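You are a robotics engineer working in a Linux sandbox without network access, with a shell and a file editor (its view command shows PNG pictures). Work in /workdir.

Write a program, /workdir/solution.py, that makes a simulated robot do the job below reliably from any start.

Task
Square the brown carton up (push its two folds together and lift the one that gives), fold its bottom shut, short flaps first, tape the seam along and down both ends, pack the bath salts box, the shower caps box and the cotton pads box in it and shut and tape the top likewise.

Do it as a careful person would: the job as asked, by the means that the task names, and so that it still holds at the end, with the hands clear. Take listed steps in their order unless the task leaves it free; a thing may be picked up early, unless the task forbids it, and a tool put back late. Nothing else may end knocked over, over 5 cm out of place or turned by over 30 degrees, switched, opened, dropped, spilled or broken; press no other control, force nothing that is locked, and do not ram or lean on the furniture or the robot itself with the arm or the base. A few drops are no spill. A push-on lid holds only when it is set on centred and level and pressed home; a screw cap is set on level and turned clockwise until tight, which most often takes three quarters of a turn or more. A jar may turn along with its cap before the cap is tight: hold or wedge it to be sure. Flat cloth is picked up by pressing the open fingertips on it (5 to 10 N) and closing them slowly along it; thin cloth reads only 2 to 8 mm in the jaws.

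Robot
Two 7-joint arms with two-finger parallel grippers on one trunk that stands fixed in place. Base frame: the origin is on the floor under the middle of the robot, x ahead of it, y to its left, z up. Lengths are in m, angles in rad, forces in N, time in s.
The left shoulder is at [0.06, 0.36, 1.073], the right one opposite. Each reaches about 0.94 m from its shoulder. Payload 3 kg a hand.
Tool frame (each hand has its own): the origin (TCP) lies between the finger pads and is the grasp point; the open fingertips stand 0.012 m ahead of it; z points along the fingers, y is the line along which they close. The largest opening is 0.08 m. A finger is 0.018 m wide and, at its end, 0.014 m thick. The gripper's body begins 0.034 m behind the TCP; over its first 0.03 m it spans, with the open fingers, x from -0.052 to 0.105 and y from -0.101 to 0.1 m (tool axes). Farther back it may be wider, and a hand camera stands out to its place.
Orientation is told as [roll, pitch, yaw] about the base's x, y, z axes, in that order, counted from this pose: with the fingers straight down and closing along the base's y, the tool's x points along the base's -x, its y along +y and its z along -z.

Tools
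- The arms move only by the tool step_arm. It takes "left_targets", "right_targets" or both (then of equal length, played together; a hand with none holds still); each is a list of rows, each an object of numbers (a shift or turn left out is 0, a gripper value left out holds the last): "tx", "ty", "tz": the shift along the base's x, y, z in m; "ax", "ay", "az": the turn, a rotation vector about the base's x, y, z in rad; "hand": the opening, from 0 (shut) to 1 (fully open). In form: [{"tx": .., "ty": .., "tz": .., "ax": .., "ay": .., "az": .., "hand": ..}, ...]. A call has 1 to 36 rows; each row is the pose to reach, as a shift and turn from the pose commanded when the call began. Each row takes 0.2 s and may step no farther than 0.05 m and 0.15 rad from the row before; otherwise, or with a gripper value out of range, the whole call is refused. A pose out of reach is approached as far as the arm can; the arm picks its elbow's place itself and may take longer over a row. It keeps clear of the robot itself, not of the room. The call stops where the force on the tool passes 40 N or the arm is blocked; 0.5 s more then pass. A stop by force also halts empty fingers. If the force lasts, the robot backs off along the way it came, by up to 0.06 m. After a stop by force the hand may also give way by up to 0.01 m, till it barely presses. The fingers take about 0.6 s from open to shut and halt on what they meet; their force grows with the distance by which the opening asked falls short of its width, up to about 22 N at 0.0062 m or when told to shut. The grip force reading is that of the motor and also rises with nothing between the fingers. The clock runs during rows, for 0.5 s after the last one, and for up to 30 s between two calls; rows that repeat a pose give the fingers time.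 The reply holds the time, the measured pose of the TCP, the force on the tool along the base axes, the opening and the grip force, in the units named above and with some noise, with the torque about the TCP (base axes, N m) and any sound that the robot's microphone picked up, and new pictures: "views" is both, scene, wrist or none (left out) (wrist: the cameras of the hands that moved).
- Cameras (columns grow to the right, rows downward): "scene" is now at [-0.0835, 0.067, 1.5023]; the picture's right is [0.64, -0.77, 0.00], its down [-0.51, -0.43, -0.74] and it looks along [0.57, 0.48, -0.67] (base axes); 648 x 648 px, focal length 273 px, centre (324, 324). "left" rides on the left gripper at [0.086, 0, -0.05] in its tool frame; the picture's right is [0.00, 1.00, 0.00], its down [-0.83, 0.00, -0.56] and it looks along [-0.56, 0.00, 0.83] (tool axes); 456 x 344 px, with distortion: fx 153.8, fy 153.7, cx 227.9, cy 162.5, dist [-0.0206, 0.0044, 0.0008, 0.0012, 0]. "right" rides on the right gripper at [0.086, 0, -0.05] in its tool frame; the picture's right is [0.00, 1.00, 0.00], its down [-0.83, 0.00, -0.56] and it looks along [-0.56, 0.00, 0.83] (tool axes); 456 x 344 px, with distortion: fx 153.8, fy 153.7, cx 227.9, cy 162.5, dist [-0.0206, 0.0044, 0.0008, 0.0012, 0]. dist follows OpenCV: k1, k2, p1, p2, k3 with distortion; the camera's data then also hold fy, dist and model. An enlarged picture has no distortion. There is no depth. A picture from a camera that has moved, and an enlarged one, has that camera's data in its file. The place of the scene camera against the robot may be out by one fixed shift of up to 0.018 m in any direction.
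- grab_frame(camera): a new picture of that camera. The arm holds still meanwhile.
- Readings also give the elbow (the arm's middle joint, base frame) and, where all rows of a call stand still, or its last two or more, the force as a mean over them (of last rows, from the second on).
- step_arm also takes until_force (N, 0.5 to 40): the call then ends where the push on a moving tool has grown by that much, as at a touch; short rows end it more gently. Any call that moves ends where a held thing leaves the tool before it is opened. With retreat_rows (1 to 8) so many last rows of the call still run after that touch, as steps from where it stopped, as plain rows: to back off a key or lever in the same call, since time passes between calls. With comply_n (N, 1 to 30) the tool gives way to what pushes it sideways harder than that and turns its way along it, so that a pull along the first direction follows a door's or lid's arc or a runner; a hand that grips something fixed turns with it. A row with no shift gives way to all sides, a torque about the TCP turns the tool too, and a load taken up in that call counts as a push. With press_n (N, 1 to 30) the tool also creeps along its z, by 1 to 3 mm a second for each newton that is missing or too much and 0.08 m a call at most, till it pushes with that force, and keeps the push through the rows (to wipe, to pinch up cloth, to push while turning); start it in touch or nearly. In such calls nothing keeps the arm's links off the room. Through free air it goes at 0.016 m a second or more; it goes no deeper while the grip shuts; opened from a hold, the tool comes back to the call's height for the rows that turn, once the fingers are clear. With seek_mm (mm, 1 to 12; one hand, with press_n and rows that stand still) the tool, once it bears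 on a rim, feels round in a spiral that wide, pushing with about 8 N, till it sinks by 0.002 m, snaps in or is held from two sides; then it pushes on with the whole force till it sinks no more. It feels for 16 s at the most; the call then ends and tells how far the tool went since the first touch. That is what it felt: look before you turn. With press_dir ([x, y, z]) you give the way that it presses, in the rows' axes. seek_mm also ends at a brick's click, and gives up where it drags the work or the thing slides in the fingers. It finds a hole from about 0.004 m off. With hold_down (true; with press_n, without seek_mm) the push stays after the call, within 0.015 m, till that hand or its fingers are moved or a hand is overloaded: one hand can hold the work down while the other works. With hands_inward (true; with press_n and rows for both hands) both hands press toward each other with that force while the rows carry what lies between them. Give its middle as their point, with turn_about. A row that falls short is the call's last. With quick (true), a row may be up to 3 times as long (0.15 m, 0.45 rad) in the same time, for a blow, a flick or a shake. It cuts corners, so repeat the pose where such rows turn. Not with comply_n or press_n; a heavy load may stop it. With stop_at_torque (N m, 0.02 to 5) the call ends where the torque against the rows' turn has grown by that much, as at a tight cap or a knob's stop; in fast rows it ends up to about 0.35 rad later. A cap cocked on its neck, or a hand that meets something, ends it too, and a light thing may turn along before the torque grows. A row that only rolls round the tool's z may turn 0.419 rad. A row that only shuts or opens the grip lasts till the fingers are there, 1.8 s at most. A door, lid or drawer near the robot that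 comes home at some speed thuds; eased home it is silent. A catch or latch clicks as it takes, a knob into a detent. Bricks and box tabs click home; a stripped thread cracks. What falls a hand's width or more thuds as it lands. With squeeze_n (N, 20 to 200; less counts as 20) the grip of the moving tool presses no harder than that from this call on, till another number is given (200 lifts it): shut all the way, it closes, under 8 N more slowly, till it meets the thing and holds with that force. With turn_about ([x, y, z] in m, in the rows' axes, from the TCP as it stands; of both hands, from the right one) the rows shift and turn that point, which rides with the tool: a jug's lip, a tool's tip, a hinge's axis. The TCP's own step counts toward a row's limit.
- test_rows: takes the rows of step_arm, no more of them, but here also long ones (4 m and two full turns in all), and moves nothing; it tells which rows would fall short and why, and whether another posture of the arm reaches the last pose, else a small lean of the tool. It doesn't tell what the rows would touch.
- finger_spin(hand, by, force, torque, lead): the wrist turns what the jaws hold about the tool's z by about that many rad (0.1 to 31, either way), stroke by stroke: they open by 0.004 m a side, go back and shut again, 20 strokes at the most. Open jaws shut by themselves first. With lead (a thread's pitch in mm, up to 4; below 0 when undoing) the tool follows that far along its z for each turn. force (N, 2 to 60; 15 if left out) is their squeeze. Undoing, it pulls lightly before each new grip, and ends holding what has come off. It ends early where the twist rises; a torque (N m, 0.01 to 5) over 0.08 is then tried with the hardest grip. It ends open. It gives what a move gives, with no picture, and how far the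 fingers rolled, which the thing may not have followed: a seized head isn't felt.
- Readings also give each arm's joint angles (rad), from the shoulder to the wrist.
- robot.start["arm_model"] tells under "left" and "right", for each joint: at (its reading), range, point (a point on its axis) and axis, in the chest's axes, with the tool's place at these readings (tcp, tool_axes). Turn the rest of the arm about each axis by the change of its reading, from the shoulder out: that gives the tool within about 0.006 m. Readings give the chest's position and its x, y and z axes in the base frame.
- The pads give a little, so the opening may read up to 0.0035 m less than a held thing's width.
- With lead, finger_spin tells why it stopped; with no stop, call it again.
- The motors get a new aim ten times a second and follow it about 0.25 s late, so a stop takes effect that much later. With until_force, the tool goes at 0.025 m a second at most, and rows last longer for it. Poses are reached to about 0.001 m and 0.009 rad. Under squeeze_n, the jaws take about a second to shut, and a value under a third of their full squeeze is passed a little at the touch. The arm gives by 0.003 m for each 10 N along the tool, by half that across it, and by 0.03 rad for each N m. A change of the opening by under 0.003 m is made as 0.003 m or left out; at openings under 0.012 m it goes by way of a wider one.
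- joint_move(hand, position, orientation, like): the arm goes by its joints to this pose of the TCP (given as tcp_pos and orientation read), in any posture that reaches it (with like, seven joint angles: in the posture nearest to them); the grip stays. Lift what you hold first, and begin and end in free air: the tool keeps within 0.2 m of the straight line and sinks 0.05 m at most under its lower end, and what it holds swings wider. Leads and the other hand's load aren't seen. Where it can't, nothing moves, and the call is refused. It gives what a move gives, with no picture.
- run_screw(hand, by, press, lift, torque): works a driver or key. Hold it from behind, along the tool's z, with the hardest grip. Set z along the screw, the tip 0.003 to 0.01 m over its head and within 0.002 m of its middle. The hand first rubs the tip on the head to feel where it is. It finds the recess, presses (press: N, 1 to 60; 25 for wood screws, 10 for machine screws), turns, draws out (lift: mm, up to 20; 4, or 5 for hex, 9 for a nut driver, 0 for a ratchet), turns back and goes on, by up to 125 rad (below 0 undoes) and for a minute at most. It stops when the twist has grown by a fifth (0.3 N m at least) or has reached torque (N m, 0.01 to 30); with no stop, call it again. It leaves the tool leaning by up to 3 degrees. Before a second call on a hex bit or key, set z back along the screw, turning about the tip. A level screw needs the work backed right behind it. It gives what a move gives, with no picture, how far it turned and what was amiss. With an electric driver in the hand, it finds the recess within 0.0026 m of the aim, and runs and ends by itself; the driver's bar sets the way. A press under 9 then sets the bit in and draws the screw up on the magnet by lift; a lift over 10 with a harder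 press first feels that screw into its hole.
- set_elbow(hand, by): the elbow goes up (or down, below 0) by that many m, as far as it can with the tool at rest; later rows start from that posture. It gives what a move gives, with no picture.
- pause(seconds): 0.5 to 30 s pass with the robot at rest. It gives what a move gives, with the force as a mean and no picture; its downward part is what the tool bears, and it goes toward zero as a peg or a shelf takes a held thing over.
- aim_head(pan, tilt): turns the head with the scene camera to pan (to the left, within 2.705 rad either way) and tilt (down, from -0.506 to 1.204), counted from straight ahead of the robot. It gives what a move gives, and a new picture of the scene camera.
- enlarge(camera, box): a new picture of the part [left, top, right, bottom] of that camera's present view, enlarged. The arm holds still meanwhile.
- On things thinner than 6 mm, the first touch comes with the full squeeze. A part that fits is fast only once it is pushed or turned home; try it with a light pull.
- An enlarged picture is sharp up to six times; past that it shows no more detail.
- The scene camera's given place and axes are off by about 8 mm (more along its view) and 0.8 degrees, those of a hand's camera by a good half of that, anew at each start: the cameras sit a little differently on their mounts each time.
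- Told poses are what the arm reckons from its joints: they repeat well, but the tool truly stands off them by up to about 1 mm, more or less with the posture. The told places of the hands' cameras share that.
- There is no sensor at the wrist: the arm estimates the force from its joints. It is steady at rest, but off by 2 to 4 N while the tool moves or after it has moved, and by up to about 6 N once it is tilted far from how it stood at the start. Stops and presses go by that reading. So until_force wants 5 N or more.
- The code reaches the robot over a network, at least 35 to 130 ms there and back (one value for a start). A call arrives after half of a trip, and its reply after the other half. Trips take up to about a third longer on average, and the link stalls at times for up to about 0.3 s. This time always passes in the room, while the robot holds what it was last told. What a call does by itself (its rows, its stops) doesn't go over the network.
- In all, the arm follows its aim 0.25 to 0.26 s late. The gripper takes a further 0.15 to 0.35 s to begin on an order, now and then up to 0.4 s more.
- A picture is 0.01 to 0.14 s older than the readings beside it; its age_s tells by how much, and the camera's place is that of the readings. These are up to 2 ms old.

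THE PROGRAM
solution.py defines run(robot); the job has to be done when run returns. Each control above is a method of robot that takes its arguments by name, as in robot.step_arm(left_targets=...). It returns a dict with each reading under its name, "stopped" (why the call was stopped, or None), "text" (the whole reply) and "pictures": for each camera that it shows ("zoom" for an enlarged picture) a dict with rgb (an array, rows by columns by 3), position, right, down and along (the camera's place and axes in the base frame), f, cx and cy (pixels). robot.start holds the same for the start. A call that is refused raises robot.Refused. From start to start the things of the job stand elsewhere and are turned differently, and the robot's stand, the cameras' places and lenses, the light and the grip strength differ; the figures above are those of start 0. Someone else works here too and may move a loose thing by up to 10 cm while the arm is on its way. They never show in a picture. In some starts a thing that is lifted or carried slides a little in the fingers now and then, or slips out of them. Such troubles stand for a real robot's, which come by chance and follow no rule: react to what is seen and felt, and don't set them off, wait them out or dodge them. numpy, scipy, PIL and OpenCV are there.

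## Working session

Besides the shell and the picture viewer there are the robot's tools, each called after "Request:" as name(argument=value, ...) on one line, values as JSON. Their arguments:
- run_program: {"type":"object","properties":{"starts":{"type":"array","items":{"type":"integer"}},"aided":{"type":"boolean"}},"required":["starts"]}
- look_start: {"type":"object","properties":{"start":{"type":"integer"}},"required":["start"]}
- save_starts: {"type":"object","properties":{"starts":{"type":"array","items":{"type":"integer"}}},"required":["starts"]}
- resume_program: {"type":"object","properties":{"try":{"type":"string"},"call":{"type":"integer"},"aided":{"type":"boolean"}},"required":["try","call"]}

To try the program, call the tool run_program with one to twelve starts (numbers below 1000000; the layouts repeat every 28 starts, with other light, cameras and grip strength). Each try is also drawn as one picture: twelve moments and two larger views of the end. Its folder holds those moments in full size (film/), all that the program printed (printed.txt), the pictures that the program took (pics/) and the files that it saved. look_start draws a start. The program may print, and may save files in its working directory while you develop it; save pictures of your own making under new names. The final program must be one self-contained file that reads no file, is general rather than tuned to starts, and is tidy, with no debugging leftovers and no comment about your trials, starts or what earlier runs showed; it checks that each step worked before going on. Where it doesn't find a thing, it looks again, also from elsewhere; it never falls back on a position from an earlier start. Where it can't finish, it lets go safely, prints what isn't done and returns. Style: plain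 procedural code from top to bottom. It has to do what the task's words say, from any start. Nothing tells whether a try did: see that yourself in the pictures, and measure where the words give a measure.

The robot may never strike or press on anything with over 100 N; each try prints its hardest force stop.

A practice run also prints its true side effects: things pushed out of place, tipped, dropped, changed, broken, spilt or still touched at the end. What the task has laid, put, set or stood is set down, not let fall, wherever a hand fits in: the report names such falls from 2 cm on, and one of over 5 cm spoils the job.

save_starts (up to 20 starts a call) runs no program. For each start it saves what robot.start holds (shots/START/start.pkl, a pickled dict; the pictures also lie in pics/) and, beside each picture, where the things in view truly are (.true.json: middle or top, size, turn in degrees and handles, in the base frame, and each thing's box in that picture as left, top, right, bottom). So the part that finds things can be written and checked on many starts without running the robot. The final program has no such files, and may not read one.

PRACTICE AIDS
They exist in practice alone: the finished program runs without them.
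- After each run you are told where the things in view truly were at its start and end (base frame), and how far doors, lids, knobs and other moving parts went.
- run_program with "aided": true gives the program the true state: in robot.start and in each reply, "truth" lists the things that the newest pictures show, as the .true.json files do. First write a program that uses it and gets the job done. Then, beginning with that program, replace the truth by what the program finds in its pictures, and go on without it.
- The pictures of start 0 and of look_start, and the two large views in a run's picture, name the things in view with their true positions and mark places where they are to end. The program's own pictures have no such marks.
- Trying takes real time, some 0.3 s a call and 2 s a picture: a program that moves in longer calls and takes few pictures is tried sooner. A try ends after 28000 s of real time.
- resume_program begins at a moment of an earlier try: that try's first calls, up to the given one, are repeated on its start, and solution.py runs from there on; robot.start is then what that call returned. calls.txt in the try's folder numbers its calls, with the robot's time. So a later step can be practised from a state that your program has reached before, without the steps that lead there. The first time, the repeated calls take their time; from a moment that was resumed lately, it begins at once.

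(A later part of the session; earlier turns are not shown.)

Request:
run_program(starts=[113,114,115,116,117,118,119,120,121,122,123,124])

```text
start 113: the program ran to its end; ended at 754 s after 365 calls; force stops 0; side effects: none; picture: runs/102_start113/film.png
truly, at the start (base frame, m): bath salts box middle [0.505, -0.058, 0.768], turned -35.0 degrees; brown carton inside top [0.631, -0.212, 0.816], turned -94.0 degrees; shower caps box middle [0.567, 0.11, 0.759], turned 177.0 degrees; cotton pads box middle [0.749, -0.025, 0.77], turned -42.0 degrees; brown carton back bottom flap middle [0.58, -0.349, 0.753], turned to 0.0 degrees (shut 90.0, open 0.0); brown carton back wall middle [0.664, -0.354, 0.753], turned to 178.0 degrees (shut 90.0, open 0.0); red tape gun middle [0.549, -0.617, 0.772], turned -11.0 degrees; brown carton front bottom flap middle [0.589, -0.209, 0.744], turned to 0.0 degrees (shut 90.0, open 0.0); brown carton left bottom flap middle [0.595, -0.174, 0.751], turned to 0.0 degrees (shut 90.0, open 0.0); brown carton back top flap middle [0.748, -0.359, 0.753], turned to 0.0 degrees (shut 90.0, open 0.0); brown carton left wall middle [0.675, -0.179, 0.751], turned to 2.0 degrees (shut 90.0, open 0.0)
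truly, at the end (base frame, m): brown carton middle [0.634, -0.071, 0.793], turned -180.0 degrees; shower caps box middle [0.682, 0.004, 0.816], turned 180.0 degrees; cotton pads box middle [0.585, -0.002, 0.777], turned 179.0 degrees; red tape gun middle [0.55, -0.614, 0.772], turned -10.0 degrees; brown carton back top flap middle [0.628, 0.037, 0.841], turned to 90.3 degrees (shut 90.0, open 0.0); brown carton front top flap middle [0.634, -0.035, 0.841], turned to 90.3 degrees (shut 90.0, open 0.0); brown carton back wall middle [0.627, 0.072, 0.793], turned to 92.7 degrees (shut 90.0, open 0.0)
truly, parts that move: brown carton back bottom flap turns from 90 (shut) to 0 (open) degrees: 0 at the start, 0 to 90.4 on the way, 90 at the end; brown carton back wall turns from 90 (shut) to 0 (open) degrees: 178 at the start, 47.2 to 178 on the way, 92.7 at the end; brown carton front bottom flap turns from 90 (shut) to 0 (open) degrees: 0 at the start, 0 to 90.4 on the way, 90 at the end; brown carton left bottom flap turns from 90 (shut) to 0 (open) degrees: 0 at the start, 0 to 155.7 on the way, 89.7 at the end; brown carton back top flap turns from 90 (shut) to 0 (open) degrees: 0 at the start, -88.4 to 90.3 on the way, 90.3 at the end; brown carton left wall turns from 90 (shut) to 0 (open) degrees: 2 at the start, 2 to 132.8 on the way, 87.3 at the end; brown carton left top flap turns from 90 (shut) to 0 (open) degrees: 0 at the start, 0 to 93 on the way, 90 at the end; brown carton front top flap turns from 90 (shut) to 0 (open) degrees: 0 at the start, -65.8 to 90.3 on the way, 90.3 at the end
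The carton is packed, and taped at the bottom and the top.

start 114: the program ran to its end; ended at 778 s after 375 calls; force stops 0; side effects: none; picture: runs/102_start114/film.png
truly, at the start (base frame, m): brown carton middle [0.578, -0.24, 0.745], turned -95.0 degrees; bath salts box middle [0.841, -0.175, 0.768], turned -87.0 degrees; brown carton inside top [0.536, -0.236, 0.817], turned -95.0 degrees; shower caps box middle [0.742, -0.001, 0.759], turned 63.0 degrees; cotton pads box middle [0.752, -0.13, 0.77], turned 44.0 degrees; brown carton back bottom flap middle [0.482, -0.372, 0.754], turned to 0.0 degrees (shut 90.0, open 0.0); brown carton back wall middle [0.565, -0.379, 0.754], turned to 178.0 degrees (shut 90.0, open 0.0); brown carton back top flap middle [0.649, -0.387, 0.754], turned to 0.0 degrees (shut 90.0, open 0.0); brown carton front bottom flap middle [0.494, -0.233, 0.745], turned to 0.0 degrees (shut 90.0, open 0.0); brown carton left bottom flap middle [0.501, -0.198, 0.751], turned to 0.0 degrees (shut 90.0, open 0.0); brown carton left wall middle [0.581, -0.205, 0.751], turned to 2.0 degrees (shut 90.0, open 0.0); brown carton front top flap middle [0.661, -0.247, 0.745], turned to 0.0 degrees (shut 90.0, open 0.0); brown carton left top flap middle [0.66, -0.212, 0.751], turned to 0.0 degrees (shut 90.0, open 0.0)
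truly, at the end (base frame, m): brown carton middle [0.614, -0.028, 0.793], turned 6.0 degrees; bath salts box middle [0.676, -0.095, 0.775], turned 5.0 degrees; shower caps box middle [0.673, -0.09, 0.816], turned -175.0 degrees; cotton pads box middle [0.581, -0.109, 0.777], turned -174.0 degrees; brown carton front top flap middle [0.618, -0.064, 0.841], turned to 90.3 degrees (shut 90.0, open 0.0); brown carton left top flap middle [0.552, -0.106, 0.837], turned to 90.0 degrees (shut 90.0, open 0.0)
truly, parts that move: brown carton back bottom flap turns from 90 (shut) to 0 (open) degrees: 0 at the start, 0 to 90.3 on the way, 90 at the end; brown carton back wall turns from 90 (shut) to 0 (open) degrees: 178 at the start, 47.3 to 178 on the way, 91.2 at the end; brown carton back top flap turns from 90 (shut) to 0 (open) degrees: 0 at the start, -88.7 to 90.3 on the way, 90.2 at the end; brown carton front bottom flap turns from 90 (shut) to 0 (open) degrees: 0 at the start, -0.4 to 90.4 on the way, 90 at the end; brown carton left bottom flap turns from 90 (shut) to 0 (open) degrees: 0 at the start, 0 to 149.2 on the way, 89.7 at the end; brown carton left wall turns from 90 (shut) to 0 (open) degrees: 2 at the start, 2 to 132.7 on the way, 88.8 at the end; brown carton front top flap turns from 90 (shut) to 0 (open) degrees: 0 at the start, -88 to 90.3 on the way, 90.3 at the end; brown carton left top flap turns from 90 (shut) to 0 (open) degrees: 0 at the start, 0 to 116.5 on the way, 90 at the end
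The carton is packed, and taped at the bottom and the top.

start 115: the program ran to its end; ended at 778 s after 388 calls; force stops 0; side effects: none; picture: runs/102_start115/film.png
truly, at the start (base frame, m): brown carton middle [0.627, -0.075, 0.745], turned -92.0 degrees; bath salts box middle [0.613, 0.128, 0.768], turned 106.0 degrees; brown carton inside top [0.585, -0.074, 0.816], turned -92.0 degrees; shower caps box middle [0.505, 0.155, 0.759], turned -8.0 degrees; cotton pads box middle [0.668, 0.26, 0.77], turned 45.0 degrees; brown carton back bottom flap middle [0.537, -0.212, 0.753], turned to 0.0 degrees (shut 90.0, open 0.0); brown carton back wall middle [0.621, -0.215, 0.753], turned to 178.0 degrees (shut 90.0, open 0.0); brown carton front bottom flap middle [0.543, -0.072, 0.745], turned to 0.0 degrees (shut 90.0, open 0.0); brown carton left bottom flap middle [0.548, -0.037, 0.751], turned to 0.0 degrees (shut 90.0, open 0.0); brown carton back top flap middle [0.705, -0.218, 0.753], turned to 0.0 degrees (shut 90.0, open 0.0); brown carton left wall middle [0.628, -0.04, 0.751], turned to 2.0 degrees (shut 90.0, open 0.0); red tape gun middle [0.656, -0.463, 0.772], turned 8.0 degrees; brown carton front top flap middle [0.711, -0.078, 0.745], turned to 0.0 degrees (shut 90.0, open 0.0); brown carton left top flap middle [0.708, -0.043, 0.751], turned to 0.0 degrees (shut 90.0, open 0.0)
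truly, at the end (base frame, m): brown carton middle [0.634, -0.07, 0.793], turned 179.0 degrees; bath salts box middle [0.685, -0.001, 0.775], turned 179.0 degrees; shower caps box middle [0.683, -0.007, 0.816], turned -1.0 degrees; cotton pads box middle [0.584, 0.0, 0.777], turned 179.0 degrees; red tape gun middle [0.652, -0.458, 0.772], turned 8.0 degrees; brown carton back top flap middle [0.63, 0.038, 0.841], turned to 90.3 degrees (shut 90.0, open 0.0); brown carton back wall middle [0.63, 0.074, 0.793], turned to 92.7 degrees (shut 90.0, open 0.0)
truly, parts that move: brown carton back bottom flap turns from 90 (shut) to 0 (open) degrees: 0 at the start, 0 to 90.5 on the way, 90 at the end; brown carton back wall turns from 90 (shut) to 0 (open) degrees: 178 at the start, 47.1 to 178 on the way, 92.7 at the end; brown carton front bottom flap turns from 90 (shut) to 0 (open) degrees: 0 at the start, -0.1 to 90.4 on the way, 90 at the end; brown carton left bottom flap turns from 90 (shut) to 0 (open) degrees: 0 at the start, 0 to 152.1 on the way, 89.7 at the end; brown carton back top flap turns from 90 (shut) to 0 (open) degrees: 0 at the start, -88.3 to 90.3 on the way, 90.3 at the end; brown carton left wall turns from 90 (shut) to 0 (open) degrees: 2 at the start, 2 to 132.9 on the way, 87.3 at the end; brown carton front top flap turns from 90 (shut) to 0 (open) degrees: 0 at the start, -88.1 to 90.3 on the way, 90.3 at the end; brown carton left top flap turns from 90 (shut) to 0 (open) degrees: 0 at the start, 0 to 93.4 on the way, 90 at the end
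The carton is packed, and taped at the bottom and the top.

start 116: the program ran to its end; ended at 775 s after 367 calls; force stops 0; side effects: none; picture: runs/102_start116/film.png
truly, at the start (base frame, m): bath salts box middle [0.608, -0.108, 0.76], turned -98.0 degrees; brown carton inside top [0.637, -0.318, 0.809], turned -115.0 degrees; shower caps box middle [0.728, -0.003, 0.751], turned 4.0 degrees; cotton pads box middle [0.849, -0.218, 0.762], turned 169.0 degrees; brown carton back bottom flap middle [0.539, -0.427, 0.746], turned to 0.0 degrees (shut 90.0, open 0.0); brown carton right bottom flap middle [0.528, -0.46, 0.74], turned to -0.0 degrees (shut 90.0, open 0.0); brown carton back wall middle [0.615, -0.463, 0.746], turned to 178.0 degrees (shut 90.0, open 0.0); brown carton front bottom flap middle [0.599, -0.3, 0.737], turned to 0.0 degrees (shut 90.0, open 0.0); brown carton back top flap middle [0.691, -0.498, 0.746], turned to 0.0 degrees (shut 90.0, open 0.0); brown carton left bottom flap middle [0.617, -0.27, 0.744], turned to 0.0 degrees (shut 90.0, open 0.0); brown carton left wall middle [0.69, -0.304, 0.744], turned to 2.0 degrees (shut 90.0, open 0.0); red tape gun middle [0.611, -0.705, 0.764], turned -10.0 degrees; brown carton left top flap middle [0.762, -0.338, 0.744], turned to 0.0 degrees (shut 90.0, open 0.0)
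truly, at the end (base frame, m): brown carton middle [0.605, -0.06, 0.785], turned 8.0 degrees; bath salts box middle [0.668, -0.125, 0.768], turned 9.0 degrees; shower caps box middle [0.667, -0.117, 0.809], turned 8.0 degrees; cotton pads box middle [0.571, -0.141, 0.77], turned 8.0 degrees; brown carton front top flap middle [0.61, -0.095, 0.833], turned to 90.3 degrees (shut 90.0, open 0.0); brown carton left top flap middle [0.548, -0.139, 0.83], turned to 90.0 degrees (shut 90.0, open 0.0)
truly, parts that move: brown carton back bottom flap turns from 90 (shut) to 0 (open) degrees: 0 at the start, 0 to 90.3 on the way, 90 at the end; brown carton right bottom flap turns from 90 (shut) to 0 (open) degrees: -0 at the start, -0 to 158 on the way, 89.7 at the end; brown carton back wall turns from 90 (shut) to 0 (open) degrees: 178 at the start, 46.4 to 178 on the way, 92.5 at the end; brown carton front bottom flap turns from 90 (shut) to 0 (open) degrees: 0 at the start, -0.4 to 90.4 on the way, 90 at the end; brown carton back top flap turns from 90 (shut) to 0 (open) degrees: 0 at the start, -88.3 to 90.3 on the way, 90.3 at the end; brown carton left bottom flap turns from 90 (shut) to 0 (open) degrees: 0 at the start, 0 to 152.6 on the way, 89.7 at the end; brown carton left wall turns from 90 (shut) to 0 (open) degrees: 2 at the start, 2 to 133.6 on the way, 87.5 at the end; brown carton left top flap turns from 90 (shut) to 0 (open) degrees: 0 at the start, 0 to 116.5 on the way, 90 at the end
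The carton is packed, and taped at the bottom and the top.

start 117: the program ran to its end; ended at 762 s after 370 calls; force stops 1, the hardest at 40 N; side effects: none; picture: runs/102_start117/film.png
truly, at the start (base frame, m): bath salts box middle [0.8, -0.072, 0.774], turned -89.0 degrees; brown carton inside top [0.542, -0.243, 0.822], turned -103.0 degrees; shower caps box middle [0.667, -0.117, 0.765], turned 165.0 degrees; cotton pads box middle [0.704, 0.034, 0.776], turned 29.0 degrees; brown carton back bottom flap middle [0.47, -0.369, 0.759], turned to 0.0 degrees (shut 90.0, open 0.0); brown carton back wall middle [0.551, -0.389, 0.759], turned to 178.0 degrees (shut 90.0, open 0.0); brown carton front bottom flap middle [0.502, -0.233, 0.75], turned to 0.0 degrees (shut 90.0, open 0.0); brown carton left bottom flap middle [0.513, -0.2, 0.757], turned to 0.0 degrees (shut 90.0, open 0.0); brown carton back top flap middle [0.633, -0.408, 0.759], turned to 0.0 degrees (shut 90.0, open 0.0); brown carton left wall middle [0.591, -0.218, 0.757], turned to 2.0 degrees (shut 90.0, open 0.0); brown carton left top flap middle [0.669, -0.236, 0.757], turned to 0.0 degrees (shut 90.0, open 0.0)
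truly, at the end (base frame, m): brown carton middle [0.61, -0.07, 0.798], turned 6.0 degrees; bath salts box middle [0.669, -0.138, 0.781], turned 6.0 degrees; shower caps box middle [0.668, -0.131, 0.822], turned -175.0 degrees; cotton pads box middle [0.571, -0.151, 0.783], turned -173.0 degrees; brown carton front top flap middle [0.614, -0.105, 0.846], turned to 90.3 degrees (shut 90.0, open 0.0); brown carton left top flap middle [0.547, -0.15, 0.843], turned to 90.0 degrees (shut 90.0, open 0.0)
truly, parts that move: brown carton back bottom flap turns from 90 (shut) to 0 (open) degrees: 0 at the start, 0 to 90.4 on the way, 90 at the end; brown carton back wall turns from 90 (shut) to 0 (open) degrees: 178 at the start, 46.9 to 178 on the way, 89.7 at the end; brown carton front bottom flap turns from 90 (shut) to 0 (open) degrees: 0 at the start, 0 to 90.5 on the way, 90 at the end; brown carton left bottom flap turns from 90 (shut) to 0 (open) degrees: 0 at the start, 0 to 156.1 on the way, 89.7 at the end; brown carton back top flap turns from 90 (shut) to 0 (open) degrees: 0 at the start, -88.1 to 90.2 on the way, 90.2 at the end; brown carton left wall turns from 90 (shut) to 0 (open) degrees: 2 at the start, 2 to 133.1 on the way, 90.3 at the end; brown carton left top flap turns from 90 (shut) to 0 (open) degrees: 0 at the start, 0 to 116.4 on the way, 90 at the end; brown carton front top flap turns from 90 (shut) to 0 (open) degrees: 0 at the start, -63.9 to 90.3 on the way, 90.3 at the end
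The carton is packed, and taped at the bottom and the top.

start 118: the program ran to its end; ended at 523 s after 279 calls; force stops 0; side effects: none; picture: runs/102_start118/film.png
truly, at the start (base frame, m): brown carton middle [0.694, 0.019, 0.739], turned -92.0 degrees; bath salts box middle [0.562, 0.199, 0.762], turned 38.0 degrees; brown carton inside top [0.651, 0.02, 0.81], turned -92.0 degrees; shower caps box middle [0.512, 0.308, 0.753], turned -162.0 degrees; cotton pads box middle [0.621, 0.327, 0.764], turned -157.0 degrees; brown carton back bottom flap middle [0.605, -0.119, 0.747], turned to 0.0 degrees (shut 90.0, open 0.0); brown carton back wall middle [0.689, -0.121, 0.747], turned to 178.0 degrees (shut 90.0, open 0.0); brown carton front bottom flap middle [0.61, 0.021, 0.739], turned to 0.0 degrees (shut 90.0, open 0.0); brown carton left bottom flap middle [0.615, 0.056, 0.745], turned to 0.0 degrees (shut 90.0, open 0.0); red tape gun middle [0.699, -0.334, 0.766], turned 11.0 degrees; brown carton back top flap middle [0.773, -0.124, 0.747], turned to 0.0 degrees (shut 90.0, open 0.0); brown carton left wall middle [0.695, 0.054, 0.745], turned to 2.0 degrees (shut 90.0, open 0.0)
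truly, at the end (base frame, m): brown carton middle [0.646, -0.008, 0.856], turned 9.0 degrees; bath salts box middle [0.449, 0.57, 0.762], turned 7.0 degrees; brown carton inside top [0.635, 0.063, 0.898], turned 9.0 degrees; shower caps box middle [0.449, 0.46, 0.753], turned -173.0 degrees; cotton pads box middle [0.504, 0.365, 0.764], turned -173.0 degrees
truly, parts that move: brown carton back bottom flap turns from 90 (shut) to 0 (open) degrees: 0 at the start, 0 to 90.4 on the way, 90.4 at the end; brown carton back wall turns from 90 (shut) to 0 (open) degrees: 178 at the start, 46.8 to 178 on the way, 92.8 at the end; brown carton front bottom flap turns from 90 (shut) to 0 (open) degrees: 0 at the start, 0 to 90.5 on the way, 90.4 at the end; brown carton left bottom flap turns from 90 (shut) to 0 (open) degrees: 0 at the start, 0 to 155.5 on the way, 93.9 at the end; brown carton back top flap turns from 90 (shut) to 0 (open) degrees: 0 at the start, 0 to 1.2 on the way, 0.8 at the end; brown carton left wall turns from 90 (shut) to 0 (open) degrees: 2 at the start, 2 to 133.2 on the way, 87.2 at the end; brown carton left top flap turns from 90 (shut) to 0 (open) degrees: 0 at the start, 0 to 0 on the way, -0 at the end; brown carton front top flap turns from 90 (shut) to 0 (open) degrees: 0 at the start, -0.1 to 1.5 on the way, 1.5 at the end
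Given up: the tape does not hold. Not done: tape the bottom; turn the carton over; pack the three boxes; fold the top shut; tape the top; leave the tape gun where it was.

start 119: the program ran to its end; ended at 878 s after 442 calls; force stops 0; side effects: none; picture: runs/102_start119/film.png
truly, at the start (base frame, m): brown carton middle [0.651, -0.204, 0.749], turned -128.0 degrees; bath salts box middle [0.763, 0.105, 0.772], turned -169.0 degrees; brown carton inside top [0.618, -0.178, 0.821], turned -128.0 degrees; shower caps box middle [0.54, 0.036, 0.763], turned -78.0 degrees; cotton pads box middle [0.686, -0.025, 0.774], turned -30.0 degrees; brown carton back wall middle [0.564, -0.314, 0.758], turned to 178.0 degrees (shut 90.0, open 0.0); brown carton back top flap middle [0.63, -0.366, 0.758], turned to 0.0 degrees (shut 90.0, open 0.0); brown carton back bottom flap middle [0.499, -0.262, 0.758], turned to 0.0 degrees (shut 90.0, open 0.0); brown carton front top flap middle [0.717, -0.257, 0.749], turned to 0.0 degrees (shut 90.0, open 0.0); brown carton left wall middle [0.673, -0.177, 0.755], turned to 2.0 degrees (shut 90.0, open 0.0); brown carton left top flap middle [0.736, -0.227, 0.755], turned to 0.0 degrees (shut 90.0, open 0.0); brown carton front bottom flap middle [0.586, -0.152, 0.749], turned to 0.0 degrees (shut 90.0, open 0.0); red tape gun middle [0.727, -0.582, 0.776], turned 7.0 degrees; brown carton left bottom flap middle [0.611, -0.127, 0.755], turned to 0.0 degrees (shut 90.0, open 0.0)
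truly, at the end (base frame, m): brown carton middle [0.632, -0.072, 0.797], turned -180.0 degrees; bath salts box middle [0.681, -0.004, 0.779], turned 179.0 degrees; shower caps box middle [0.68, -0.009, 0.82], turned 0.0 degrees; cotton pads box middle [0.585, -0.003, 0.781], turned -177.0 degrees; red tape gun middle [0.72, -0.573, 0.776], turned 8.0 degrees; brown carton back top flap middle [0.626, 0.035, 0.845], turned to 90.3 degrees (shut 90.0, open 0.0); brown carton front top flap middle [0.632, -0.037, 0.845], turned to 90.3 degrees (shut 90.0, open 0.0); brown carton back wall middle [0.626, 0.071, 0.797], turned to 92.8 degrees (shut 90.0, open 0.0)
truly, parts that move: brown carton back wall turns from 90 (shut) to 0 (open) degrees: 178 at the start, 46.7 to 178 on the way, 92.8 at the end; brown carton back top flap turns from 90 (shut) to 0 (open) degrees: 0 at the start, -88.3 to 90.3 on the way, 90.3 at the end; brown carton back bottom flap turns from 90 (shut) to 0 (open) degrees: 0 at the start, 0 to 90.4 on the way, 90 at the end; brown carton front top flap turns from 90 (shut) to 0 (open) degrees: 0 at the start, -68.9 to 90.3 on the way, 90.3 at the end; brown carton left wall turns from 90 (shut) to 0 (open) degrees: 2 at the start, 2 to 133.3 on the way, 87.2 at the end; brown carton left top flap turns from 90 (shut) to 0 (open) degrees: 0 at the start, 0 to 93.1 on the way, 90 at the end; brown carton front bottom flap turns from 90 (shut) to 0 (open) degrees: 0 at the start, -0.3 to 90.5 on the way, 90 at the end; brown carton left bottom flap turns from 90 (shut) to 0 (open) degrees: 0 at the start, 0 to 155.4 on the way, 89.7 at the end
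The carton is packed, and taped at the bottom and the top.

start 120: the program ran to its end; ended at 768 s after 382 calls; force stops 0; side effects: none; picture: runs/102_start120/film.png
truly, at the start (base frame, m): bath salts box middle [0.598, 0.003, 0.755], turned -121.0 degrees; brown carton inside top [0.62, -0.155, 0.804], turned -124.0 degrees; shower caps box middle [0.844, 0.061, 0.746], turned -168.0 degrees; cotton pads box middle [0.717, 0.088, 0.757], turned 147.0 degrees; brown carton back bottom flap middle [0.507, -0.247, 0.741], turned to 0.0 degrees (shut 90.0, open 0.0); brown carton back wall middle [0.576, -0.295, 0.741], turned to 178.0 degrees (shut 90.0, open 0.0); brown carton back top flap middle [0.645, -0.342, 0.741], turned to 0.0 degrees (shut 90.0, open 0.0); brown carton front bottom flap middle [0.585, -0.132, 0.732], turned to 0.0 degrees (shut 90.0, open 0.0); brown carton left bottom flap middle [0.608, -0.105, 0.738], turned to 0.0 degrees (shut 90.0, open 0.0); brown carton left wall middle [0.675, -0.15, 0.738], turned to 2.0 degrees (shut 90.0, open 0.0); brown carton front top flap middle [0.724, -0.226, 0.732], turned to 0.0 degrees (shut 90.0, open 0.0); brown carton left top flap middle [0.741, -0.195, 0.738], turned to 0.0 degrees (shut 90.0, open 0.0)
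truly, at the end (base frame, m): brown carton middle [0.635, -0.07, 0.78], turned 180.0 degrees; shower caps box middle [0.684, -0.005, 0.803], turned 180.0 degrees; cotton pads box middle [0.589, -0.003, 0.764], turned 2.0 degrees; red tape gun middle [0.663, -0.594, 0.759], turned 4.0 degrees; brown carton back top flap middle [0.629, 0.038, 0.828], turned to 90.3 degrees (shut 90.0, open 0.0); brown carton front top flap middle [0.635, -0.035, 0.828], turned to 90.3 degrees (shut 90.0, open 0.0); brown carton back wall middle [0.629, 0.073, 0.78], turned to 92.7 degrees (shut 90.0, open 0.0)
truly, parts that move: brown carton back bottom flap turns from 90 (shut) to 0 (open) degrees: 0 at the start, 0 to 90.4 on the way, 90 at the end; brown carton back wall turns from 90 (shut) to 0 (open) degrees: 178 at the start, 46.2 to 178 on the way, 92.7 at the end; brown carton back top flap turns from 90 (shut) to 0 (open) degrees: 0 at the start, -88.5 to 90.3 on the way, 90.3 at the end; brown carton front bottom flap turns from 90 (shut) to 0 (open) degrees: 0 at the start, -0.5 to 90.4 on the way, 90 at the end; brown carton left bottom flap turns from 90 (shut) to 0 (open) degrees: 0 at the start, 0 to 153.6 on the way, 89.7 at the end; brown carton left wall turns from 90 (shut) to 0 (open) degrees: 2 at the start, 2 to 133.8 on the way, 87.3 at the end; brown carton front top flap turns from 90 (shut) to 0 (open) degrees: 0 at the start, -66.1 to 90.3 on the way, 90.3 at the end; brown carton left top flap turns from 90 (shut) to 0 (open) degrees: 0 at the start, 0 to 93.1 on the way, 90 at the end
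The carton is packed, and taped at the bottom and the top.

start 121: the program ran to its end; ended at 728 s after 345 calls; force stops 0; side effects: none; picture: runs/102_start121/film.png
truly, at the start (base frame, m): bath salts box middle [0.504, 0.248, 0.771], turned -14.0 degrees; brown carton inside top [0.679, 0.119, 0.819], turned -85.0 degrees; shower caps box middle [0.565, 0.379, 0.762], turned 73.0 degrees; cotton pads box middle [0.725, 0.338, 0.773], turned -99.0 degrees; brown carton back bottom flap middle [0.649, -0.024, 0.756], turned to 0.0 degrees (shut 90.0, open 0.0); brown carton front bottom flap middle [0.637, 0.115, 0.748], turned to 0.0 degrees (shut 90.0, open 0.0); brown carton left bottom flap middle [0.638, 0.151, 0.754], turned to 0.0 degrees (shut 90.0, open 0.0); brown carton back wall middle [0.733, -0.017, 0.756], turned to 178.0 degrees (shut 90.0, open 0.0); brown carton left wall middle [0.718, 0.157, 0.754], turned to 2.0 degrees (shut 90.0, open 0.0); brown carton back top flap middle [0.816, -0.01, 0.756], turned to 0.0 degrees (shut 90.0, open 0.0); red tape gun middle [0.739, -0.3, 0.775], turned 34.0 degrees
truly, at the end (base frame, m): brown carton middle [0.621, 0.05, 0.796], turned 179.0 degrees; bath salts box middle [0.672, 0.121, 0.778], turned -1.0 degrees; shower caps box middle [0.671, 0.128, 0.819], turned 179.0 degrees; cotton pads box middle [0.57, 0.121, 0.78], turned 179.0 degrees; red tape gun middle [0.739, -0.294, 0.775], turned 34.0 degrees; brown carton front top flap middle [0.621, 0.086, 0.844], turned to 90.3 degrees (shut 90.0, open 0.0); brown carton back top flap middle [0.616, 0.158, 0.844], turned to 90.3 degrees (shut 90.0, open 0.0); brown carton right top flap middle [0.548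, 0.125, 0.84], turned to 90.0 degrees (shut 90.0, open 0.0)
truly, parts that move: brown carton back bottom flap turns from 90 (shut) to 0 (open) degrees: 0 at the start, 0 to 90.5 on the way, 90 at the end; brown carton front bottom flap turns from 90 (shut) to 0 (open) degrees: 0 at the start, -0.1 to 90.4 on the way, 90 at the end; brown carton left bottom flap turns from 90 (shut) to 0 (open) degrees: 0 at the start, 0 to 153.8 on the way, 89.7 at the end; brown carton back wall turns from 90 (shut) to 0 (open) degrees: 178 at the start, 47.6 to 178 on the way, 92.8 at the end; brown carton left wall turns from 90 (shut) to 0 (open) degrees: 2 at the start, 2 to 132.4 on the way, 87.2 at the end; brown carton back top flap turns from 90 (shut) to 0 (open) degrees: 0 at the start, -88.3 to 90.3 on the way, 90.3 at the end; brown carton left top flap turns from 90 (shut) to 0 (open) degrees: 0 at the start, 0 to 93.4 on the way, 90 at the end; brown carton front top flap turns from 90 (shut) to 0 (open) degrees: 0 at the start, -66.1 to 90.3 on the way, 90.3 at the end
The carton is packed, and taped at the bottom and the top.

start 122: the program ran to its end; ended at 718 s after 349 calls; force stops 0; side effects: none; picture: runs/102_start122/film.png
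truly, at the start (base frame, m): brown carton middle [0.609, -0.102, 0.732], turned -110.0 degrees; bath salts box middle [0.546, 0.114, 0.755], turned -6.0 degrees; brown carton inside top [0.569, -0.087, 0.804], turned -110.0 degrees; shower caps box middle [0.7, 0.113, 0.746], turned 104.0 degrees; cotton pads box middle [0.467, -0.004, 0.757], turned -143.0 degrees; brown carton back wall middle [0.561, -0.233, 0.741], turned to 178.0 degrees (shut 90.0, open 0.0); brown carton back top flap middle [0.64, -0.262, 0.741], turned to 0.0 degrees (shut 90.0, open 0.0); brown carton back bottom flap middle [0.482, -0.205, 0.741], turned to 0.0 degrees (shut 90.0, open 0.0); red tape gun middle [0.66, -0.456, 0.759], turned 25.0 degrees; brown carton front top flap middle [0.687, -0.13, 0.732], turned to 0.0 degrees (shut 90.0, open 0.0); brown carton front bottom flap middle [0.53, -0.073, 0.732], turned to 0.0 degrees (shut 90.0, open 0.0); brown carton left wall middle [0.621, -0.069, 0.738], turned to 2.0 degrees (shut 90.0, open 0.0); brown carton left top flap middle [0.696, -0.096, 0.738], turned to 0.0 degrees (shut 90.0, open 0.0); brown carton left bottom flap middle [0.545, -0.041, 0.738], turned to 0.0 degrees (shut 90.0, open 0.0)
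truly, at the end (base frame, m): brown carton middle [0.634, -0.07, 0.78], turned 180.0 degrees; shower caps box middle [0.682, 0.002, 0.803], turned -180.0 degrees; cotton pads box middle [0.582, -0.003, 0.764], turned -1.0 degrees; red tape gun middle [0.66, -0.451, 0.759], turned 25.0 degrees; brown carton back top flap middle [0.628, 0.038, 0.828], turned to 90.3 degrees (shut 90.0, open 0.0); brown carton front top flap middle [0.634, -0.034, 0.828], turned to 90.3 degrees (shut 90.0, open 0.0); brown carton back wall middle [0.628, 0.074, 0.78], turned to 92.8 degrees (shut 90.0, open 0.0)
truly, parts that move: brown carton back wall turns from 90 (shut) to 0 (open) degrees: 178 at the start, 46.7 to 178 on the way, 92.8 at the end; brown carton back top flap turns from 90 (shut) to 0 (open) degrees: 0 at the start, -88.8 to 90.3 on the way, 90.3 at the end; brown carton back bottom flap turns from 90 (shut) to 0 (open) degrees: 0 at the start, 0 to 90.5 on the way, 90 at the end; brown carton front top flap turns from 90 (shut) to 0 (open) degrees: 0 at the start, -66.5 to 90.3 on the way, 90.3 at the end; brown carton front bottom flap turns from 90 (shut) to 0 (open) degrees: 0 at the start, 0 to 90.4 on the way, 90 at the end; brown carton left wall turns from 90 (shut) to 0 (open) degrees: 2 at the start, 2 to 133.3 on the way, 87.2 at the end; brown carton left top flap turns from 90 (shut) to 0 (open) degrees: 0 at the start, 0 to 93.1 on the way, 90 at the end; brown carton left bottom flap turns from 90 (shut) to 0 (open) degrees: 0 at the start, 0 to 154.2 on the way, 89.7 at the end
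The carton is packed, and taped at the bottom and the top.

start 123: the program ran to its end; ended at 788 s after 365 calls; force stops 0; side effects: none; picture: runs/102_start123/film.png
truly, at the start (base frame, m): bath salts box middle [0.608, -0.138, 0.76], turned 16.0 degrees; brown carton inside top [0.656, -0.31, 0.808], turned -135.0 degrees; shower caps box middle [0.623, -0.012, 0.751], turned 57.0 degrees; cotton pads box middle [0.763, -0.087, 0.762], turned -67.0 degrees; brown carton back bottom flap middle [0.528, -0.38, 0.745], turned to 0.0 degrees (shut 90.0, open 0.0); brown carton right bottom flap middle [0.506, -0.407, 0.739], turned to -0.0 degrees (shut 90.0, open 0.0); brown carton back wall middle [0.587, -0.439, 0.745], turned to 178.0 degrees (shut 90.0, open 0.0); brown carton back top flap middle [0.647, -0.498, 0.745], turned to 0.0 degrees (shut 90.0, open 0.0); brown carton front bottom flap middle [0.626, -0.28, 0.737], turned to 0.0 degrees (shut 90.0, open 0.0); brown carton left bottom flap middle [0.654, -0.258, 0.743], turned to 0.0 degrees (shut 90.0, open 0.0); brown carton left wall middle [0.71, -0.315, 0.743], turned to 2.0 degrees (shut 90.0, open 0.0); brown carton front top flap middle [0.745, -0.398, 0.737], turned to 0.0 degrees (shut 90.0, open 0.0); brown carton left top flap middle [0.767, -0.371, 0.743], turned to 0.0 degrees (shut 90.0, open 0.0); red tape gun middle [0.588, -0.716, 0.764], turned 13.0 degrees
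truly, at the end (base frame, m): brown carton middle [0.618, -0.014, 0.785], turned 4.0 degrees; bath salts box middle [0.676, -0.086, 0.767], turned 4.0 degrees; shower caps box middle [0.675, -0.08, 0.808], turned 4.0 degrees; cotton pads box middle [0.58, -0.091, 0.769], turned -176.0 degrees; brown carton front top flap middle [0.621, -0.05, 0.833], turned to 90.3 degrees (shut 90.0, open 0.0); red tape gun middle [0.584, -0.715, 0.764], turned 12.0 degrees
truly, parts that move: brown carton back bottom flap turns from 90 (shut) to 0 (open) degrees: 0 at the start, 0 to 90.6 on the way, 90 at the end; brown carton right bottom flap turns from 90 (shut) to 0 (open) degrees: -0 at the start, -0 to 157.9 on the way, 89.7 at the end; brown carton back wall turns from 90 (shut) to 0 (open) degrees: 178 at the start, 46.8 to 178 on the way, 91.1 at the end; brown carton back top flap turns from 90 (shut) to 0 (open) degrees: 0 at the start, -89.5 to 90.3 on the way, 90.3 at the end; brown carton front bottom flap turns from 90 (shut) to 0 (open) degrees: 0 at the start, -0.2 to 90.5 on the way, 90 at the end; brown carton left bottom flap turns from 90 (shut) to 0 (open) degrees: 0 at the start, 0 to 155 on the way, 89.7 at the end; brown carton left wall turns from 90 (shut) to 0 (open) degrees: 2 at the start, 2 to 133.2 on the way, 88.9 at the end; brown carton front top flap turns from 90 (shut) to 0 (open) degrees: 0 at the start, -65.3 to 90.3 on the way, 90.3 at the end
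The carton is packed, and taped at the bottom and the top.

start 124: the program ran to its end; ended at 769 s after 369 calls; force stops 0; side effects: none; picture: runs/102_start124/film.png
truly, at the start (base frame, m): brown carton middle [0.625, -0.21, 0.736], turned -95.0 degrees; bath salts box middle [0.671, 0.048, 0.76], turned 170.0 degrees; brown carton inside top [0.583, -0.206, 0.808], turned -95.0 degrees; shower caps box middle [0.756, -0.065, 0.751], turned 151.0 degrees; cotton pads box middle [0.77, 0.115, 0.762], turned -156.0 degrees; brown carton back bottom flap middle [0.53, -0.342, 0.745], turned to 0.0 degrees (shut 90.0, open 0.0); brown carton front bottom flap middle [0.541, -0.203, 0.736], turned to 0.0 degrees (shut 90.0, open 0.0); brown carton left bottom flap middle [0.548, -0.168, 0.743], turned to 0.0 degrees (shut 90.0, open 0.0); brown carton back wall middle [0.614, -0.349, 0.745], turned to 178.0 degrees (shut 90.0, open 0.0); brown carton left wall middle [0.628, -0.175, 0.743], turned to 2.0 degrees (shut 90.0, open 0.0); brown carton back top flap middle [0.697, -0.356, 0.745], turned to 0.0 degrees (shut 90.0, open 0.0); brown carton front top flap middle [0.709, -0.217, 0.736], turned to 0.0 degrees (shut 90.0, open 0.0); red tape gun middle [0.596, -0.544, 0.764], turned 19.0 degrees; brown carton left top flap middle [0.708, -0.181, 0.743], turned to 0.0 degrees (shut 90.0, open 0.0)
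truly, at the end (base frame, m): brown carton middle [0.636, -0.073, 0.785], turned 179.0 degrees; bath salts box middle [0.69, -0.004, 0.767], turned 179.0 degrees; shower caps box middle [0.688, -0.009, 0.808], turned 178.0 degrees; cotton pads box middle [0.591, -0.002, 0.769], turned -2.0 degrees; red tape gun middle [0.593, -0.538, 0.764], turned 18.0 degrees; brown carton front top flap middle [0.636, -0.037, 0.833], turned to 90.3 degrees (shut 90.0, open 0.0); brown carton back top flap middle [0.637, 0.035, 0.833], turned to 90.3 degrees (shut 90.0, open 0.0)
truly, parts that move: brown carton back bottom flap turns from 90 (shut) to 0 (open) degrees: 0 at the start, 0 to 90.6 on the way, 90 at the end; brown carton front bottom flap turns from 90 (shut) to 0 (open) degrees: 0 at the start, -0.2 to 90.6 on the way, 90 at the end; brown carton left bottom flap turns from 90 (shut) to 0 (open) degrees: 0 at the start, 0 to 153.6 on the way, 89.7 at the end; brown carton back wall turns from 90 (shut) to 0 (open) degrees: 178 at the start, 46.9 to 178 on the way, 90.1 at the end; brown carton left wall turns from 90 (shut) to 0 (open) degrees: 2 at the start, 2 to 133.1 on the way, 89.9 at the end; brown carton back top flap turns from 90 (shut) to 0 (open) degrees: 0 at the start, -88.7 to 90.3 on the way, 90.3 at the end; brown carton front top flap turns from 90 (shut) to 0 (open) degrees: 0 at the start, -67.2 to 90.3 on the way, 90.3 at the end; brown carton left top flap turns from 90 (shut) to 0 (open) degrees: 0 at the start, 0 to 93.4 on the way, 90 at the end
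The carton is packed, and taped at the bottom and the top.
```

```bash
cd /workdir && cp -r src src_102 && cp solution.py solution_102.py && cat runs/102_start118/printed.txt && cat src/e_tape.py
```

```text
Given up: the tape does not hold. Not done: tape the bottom; turn the carton over; pack the three boxes; fold the top shut; tape the top; leave the tape gun where it was.
# ---------------------------------------------------------------- taping

WALL = LONG / 2 + CARD + ROLLER_RADIUS      # the roller's axis when it touches an end wall


def take_handle(hand, grasp):
    """One go at the tape gun's handle, at a pose in the gun's frame. Tells whether the jaws hold it."""
    move_one(hand, shift(-0.03, 0.06 * SIDE[hand], 0.14) @ job.gun @ grasp, jaws=0.6)
    before, job.gun = job.gun, find_gun(job.gun)
    return np.linalg.norm(apply(job.gun, HANDLE) - apply(before, HANDLE)) < 0.004 and grip_handle(hand, grasp)


def grip_handle(hand, grasp):
    """Go down astride the handle and shut the jaws in stages. Tells whether they hold it."""
    behind = job.gun @ shift(-0.008) @ grasp
    move_one(hand, [raised(behind, 0.1), raised(behind, 0.05)], step=0.025)
    if not move_one(hand, behind, step=0.005, until_force=8):
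        set_jaws(hand, 0.4)
        for ahead in (0.002, 0.001):                                     # up to the roll, then ease off it
            move_one(hand, job.gun @ shift(ahead) @ grasp, step=0.003)
        set_jaws(hand, 0.255, squeeze_n=20)
        set_jaws(hand, 0, squeeze_n=200)
        if 0.018 < opening(hand) < 0.03:
            job.gun_home = job.gun if job.gun_home is None else job.gun_home
            return True
        set_jaws(hand, 0.6)
    move_one(hand, raised(job.aim[hand], 0.1), step=0.02)
    return False


def release_handle(hand):
    set_jaws(hand, 0.6)
    move_one(hand, [raised(job.aim[hand], up) @ shift(0.006) for up in (0, 0.1)], step=0.02)


def slide_gun(goal):
    """Slide the tape gun to a pose by the end of its handle, with the hand that gets it farthest."""
    for _ in range(6):
        job.gun = find_gun(job.gun)
        if close_to(job.gun, goal, 0.018):
            return
        way = np.array([between(job.gun, goal, part) for part in np.linspace(0, 1, 11)])
        tails = (way @ GUN_TAIL)[:, :3, 3]
        reached = {hand: np.cumprod(stretch(hand, tails) < FAR_REACH - 0.035).sum() for hand in ("right", "left")}
        hand = max(reached, key=reached.get)
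        if reached[hand] < 2:
            break
        farthest = max(tails[:reached[hand]], key=lambda tail: stretch(hand, tail))
        axis = np.cross(away(hand, farthest), Z) @ (job.gun @ GUN_TAIL)[:3, :3]
        grasp = GUN_TAIL @ turn(axis, np.interp(stretch(hand, farthest), (REACH, FAR_REACH), (0, 36)))
        if take_handle(hand, grasp):
            move_one(hand, way[:reached[hand]] @ grasp, step=0.012, swing=0.06)
            job.gun = job.aim[hand] @ inverse(grasp)
            release_handle(hand)
        stand_aside([hand])
    raise Trouble("the tape gun does not slide to its place")


def fetch_gun():
    """See to it that the tape gun lies within the right hand's reach and as clear of the work as can be."""
    def flaw(gun, margin):
        beyond = stretch("right", (gun @ GUN_GRASP)[:3, 3]) - REACH
        return 10 * max(0, beyond + margin / 2) + max(0, margin - clearance(gun, job.spot))

    job.gun = find_gun(job.gun)
    if flaw(job.gun, 0) > 0:
        on_right = apply(inverse(job.spot), table_grid())[..., 1] < 0
        places = [level(x, y, job.table + GUN_HEIGHT, heading(like)) @ shift(*-ROLL)
                  for x, y, _ in table_grid()[on_right & (job.inside > 0.04)][::3] for like in (job.gun, job.spot)]
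        best = min(places, key=lambda gun: (flaw(gun, 0.02), np.linalg.norm(gun - job.gun)))
        if flaw(best, 0.02) < flaw(job.gun, 0):
            slide_gun(best)


def swing_gun():
    """Turn the tape gun round where it lies with its handle pointing away from the robot."""
    grasp = GUN_TAIL @ turn(Z, 180)
    yaw = (80 if heading(job.gun) > 0 else -30) - heading(job.gun)       # as far as the wrist turns
    if take_handle("right", grasp):
        move(right=[job.gun @ turn(Z, angle) @ grasp for angle in np.linspace(0, yaw, 16)], step=0.012, swing=0.06)
        job.gun = job.gun @ turn(Z, yaw)
        release_handle("right")
    stand_aside(["right"])


def lay_out_gun(clearing, place):
    """Lift the overturned tape gun by the end of its handle, let it hang, and lay it out from a clearing to a place."""
    def hanging(angle, length=0.292):
        end = level(*clearing, heading(job.spot)) @ shift(0.07 - length * cos(angle), 0, length * sin(angle))
        return end @ turn(Y, -angle / 2) @ DOWN

    tail = GUN_TAIL @ shift(0.01, 0, 0.002)                              # so that the handle's end clears the palm
    grasp = tail @ turn(Y, 180)
    yaw = wrap(heading(job.gun @ grasp @ DOWN) - 45) + 45                # the way round that the wrist can turn
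    lifted, halfway = (tips(*job.gun[:2, 3], job.table + 0.3, angle) for angle in (yaw, yaw / 2))
    move(right=[halfway, lifted], jaws=0.6)
    with suppress(Slipped):
        if grip_handle("right", grasp):
            move(right=lifted, step=0.015, squeeze_n=20)
    with suppress(Slipped):
        move(right=[halfway, hanging(75, 0.33)], step=0.02, swing=0.1)
        if gripping("right"):
            move(right=[*map(hanging, range(75, 15, -9)), raised(place @ tail, 0.015)], step=0.012, swing=0.06)
            move(right=place @ tail, step=0.004, until_force=10)
            job.gun = place
            release_handle("right")
    stand_aside(["right"])


def recover_gun(place):
    """See that the tape gun lies at a place; if it has slipped out of the hand on the way, bring it there."""
    free = table_grid()[job.inside > 0.05]
    clearing = free[np.hypot(stretch("right", free) - 0.59, apply(inverse(job.spot), free)[:, 1] + 0.4).argmin()]
    for _ in range(12):
        job.gun = find_gun(job.gun)
        if close_to(job.gun, place, 0.018):
            return
        roll, tail = apply(job.gun, [ROLL, GUN_TAIL[:3, 3]])
        overturned, backward = job.gun[2, 2] < 0, abs(heading(job.gun)) > 100
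        cramped = np.linalg.norm([roll, tail] - job.carton[:3, 3], axis=1).min() < 0.24
        far = stretch("right", roll) < REACH < stretch("right", tail)
        if (backward or cramped or far) and np.linalg.norm((roll - clearing)[:2]) > 0.05:
            drag_clear("right", roll + (GUN_HEIGHT - 0.004) * Z, clearing)
            job.gun = shift(*(clearing - roll)[:2]) @ job.gun
        elif overturned:
            lay_out_gun(clearing, place)
        elif backward:
            swing_gun()
        else:
            slide_gun(place)
    raise Trouble("the tape gun cannot be brought back")


def return_gun():
    slide_gun(job.gun_home)


def pick_gun():
    """Grasp the handle with a finger against the roll, which keeps the gun from twisting in the jaws."""
    for _ in range(4):
        fetch_gun()
        if take_handle("right", GUN_GRASP):
            job.held = inverse(GUN_GRASP)
            return
    raise Trouble("the tape gun cannot be grasped")


def put_gun_down(end):
    """Take both hands off the carton and lay the tape gun where it was taken."""
    if job.aim["left"][2, 3] < job.table + 0.25:
        move(outward("left", job.aim["left"], 0.05, 0.07), step=0.02)
    stand_aside(["left"])
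    if not gripping("right"):
        return
    follow_slide()
    beside = outward("right", gun_pose(end, -0.05, 0.09, 20), 0.22, 0)
    lift = apply(beside @ job.held, ROLLER)[2] - apply(job.aim["right"] @ job.held, ROLLER)[2]
    down = job.gun @ inverse(job.held)
    clear = raised(job.aim["right"], max(0.0, lift - 0.03))
    move(right=[clear, beside, gun_level(), raised(down, 0.07), raised(down, 0.025)], step=0.02, swing=0.06)
    move(right=down, step=0.004, until_force=10)
    release_handle("right")


def gun_level():
    """The right hand beside the carton with the tape gun level: here it has room to turn it upright."""
    return job.carton @ tips(0, -0.34, 0.11)


def gun_pose(end, x, z, slant):
    """The right hand with the roller over the seam's line; the handle slants back from upright."""
    roller = job.carton @ shift(x, 0, RIM[end] + CARD / 2 + z)
    return roller @ turn(X, 90) @ turn(Z, slant - 90) @ shift(*-ROLLER) @ inverse(job.held)


def roll_to(end, *points, step=0.005):
    """Lead the roller through (x, z, slant) points. Tells what was heard on the way."""
    way = []
    for point in points:
        count = 1 + int(abs(point[2] - job.roller[2]) / 3)
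        way += [gun_pose(end, *one) for one in np.linspace(job.roller, point, count + 1)[1:]]
        job.roller = point
    job.heard = ""
    move(right=way, step=step, swing=0.06)
    return job.heard


def tape_wall(end, side, heights, slant, pushes):
    """Press the roller on an end wall, harder until the tape is heard to pull. Tells at how many heights it was."""
    taken = 0
    for z in heights:
        pulled = False
        while not pulled:
            pulled = "rip" in roll_to(end, (side * (WALL - pushes[0]), z, slant), step=0.003)
            if pulled or len(pushes) == 1:
                break
            pushes = pushes[1:]
        taken += pulled
    return taken


def lay_strip(end):
    """Run one strip up the far wall, along the seam and down the near wall and cut it. Tells whether it took."""
    def upright(x, out):
        return outward("right", gun_pose(end, x, 0.1 - RIM[end], 0), out, 0)

    job.roller = (WALL + 0.018, min(-0.04, 0.1 - RIM[end]), 0)
    move(right=raised(job.aim["right"], 0.03), step=0.005)
    move(right=[raised(job.aim["right"], 0.03), gun_level(), upright(0.02, 0.22)], step=0.02, swing=0.06)
    lift_elbow("right")
    find_held_gun()
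    move(right=[upright(job.roller[0], 0.125), gun_pose(end, *job.roller)], step=0.02, swing=0.06)
    holding = job.carton @ tips(-0.07, 0, RIM[end] - 0.008)
    move([raised(holding, 0.13), raised(holding, 0.07)], jaws=1)
    move(raised(holding, 0.015), step=0.008)
    move(holding, step=0.003)

    roll_to(end, (WALL + 0.008, -0.04, 0))
    if follow_slide():
        return False
    far = tape_wall(end, 1, (-0.04, -0.012), 0, (0.008, 0.012, 0.016, 0.02))
    over, on = ROLLER_RADIUS + 0.008, ROLLER_RADIUS - 0.003
    roll_to(end, (WALL + 0.002, -0.006, 0), (WALL, over, 0), (0.102, over, 0), step=0.008)
    if "rip" not in roll_to(end, (0.102, on, 0), (0.075, on, 0), step=0.004) and not far:
        return False
    move(raised(holding, 0.06), step=0.015)
    move(outward("left", holding, 0.2, 0.06))
    roll_to(end, (-0.04, on, 10))
    holding = shift(*0.04 * job.carton[:3, 0]) @ at_long_flap(end, "left", 90, 45, 0.025)
    move([outward("left", holding, 0.1, 0.07), raised(holding, 0.02)], jaws=0.6)
    move(raised(holding, -0.006), step=0.005)
    roll_to(end, (-0.104, on, 10))
    roll_to(end, (-0.112, over, 15), (-WALL - 0.008, over, 50), (-WALL - 0.008, -0.014, 85), step=0.012)
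    near = tape_wall(end, -1, (-0.014, -0.04), 85, (0.003, 0.005, 0.007, 0.01))

    heard = roll_to(end, (-WALL - 0.001, -0.04, 85), (-WALL - 0.001, -0.04, 33), step=0.012)
    if "snap" not in heard:
        heard += roll_to(end, (-WALL, -0.04, 25))
    heard += roll_to(end, (-WALL - 0.025, -0.03, 33), (-WALL - 0.025, 0.06, 33), step=0.015)
    return far == near == 2 and "snap" in heard


def centre_carton(end, long):
    """Find the folded carton. If it has been knocked off its place, slide it back between both hands."""
    for _ in range(3):
        job.carton = find_carton(job.carton, end, short=90, long=long)[0]
        if close_to(job.carton, lengthwise(), 0.035):
            return
        start, goal = (raised(pose, RIM[end] - 0.03) for pose in (job.carton, lengthwise()))
        move_both([clamp(raised(start, 0.12), 0.14, 0, 45), clamp(start, 0.105, 0, 45)], jaws=1, step=0.03)
        way = [between(start, goal, part) for part in np.linspace(0, 1, 6)]
        move_both([clamp(middle, SHORT / 2 + 0.006, 0, 45) for middle in way], step=0.008)
        move_both([clamp(goal, 0.105, 0, 45), clamp(raised(goal, 0.12), 0.14, 0, 45)], step=0.02)
        stand_aside()
        job.carton = lengthwise()
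    raise Trouble("the carton does not stay in its place")


def tape(end):
    """Tape a seam, with a further strip if one is not heard and seen to be whole."""
    for _ in range(4):
        whole = False
        pick_gun()
        with suppress(Trouble):
            whole = lay_strip(end)
        with suppress(Slipped):
            put_gun_down(end)
        stand_aside()
        job.carton = find_carton(job.carton, end, short=90, long=90)[0]
        recover_gun(job.gun)
        centre_carton(end, 90 if whole else 60)
        if whole and seam_is_taped(end):
            return
    raise Trouble("the tape does not hold")
```

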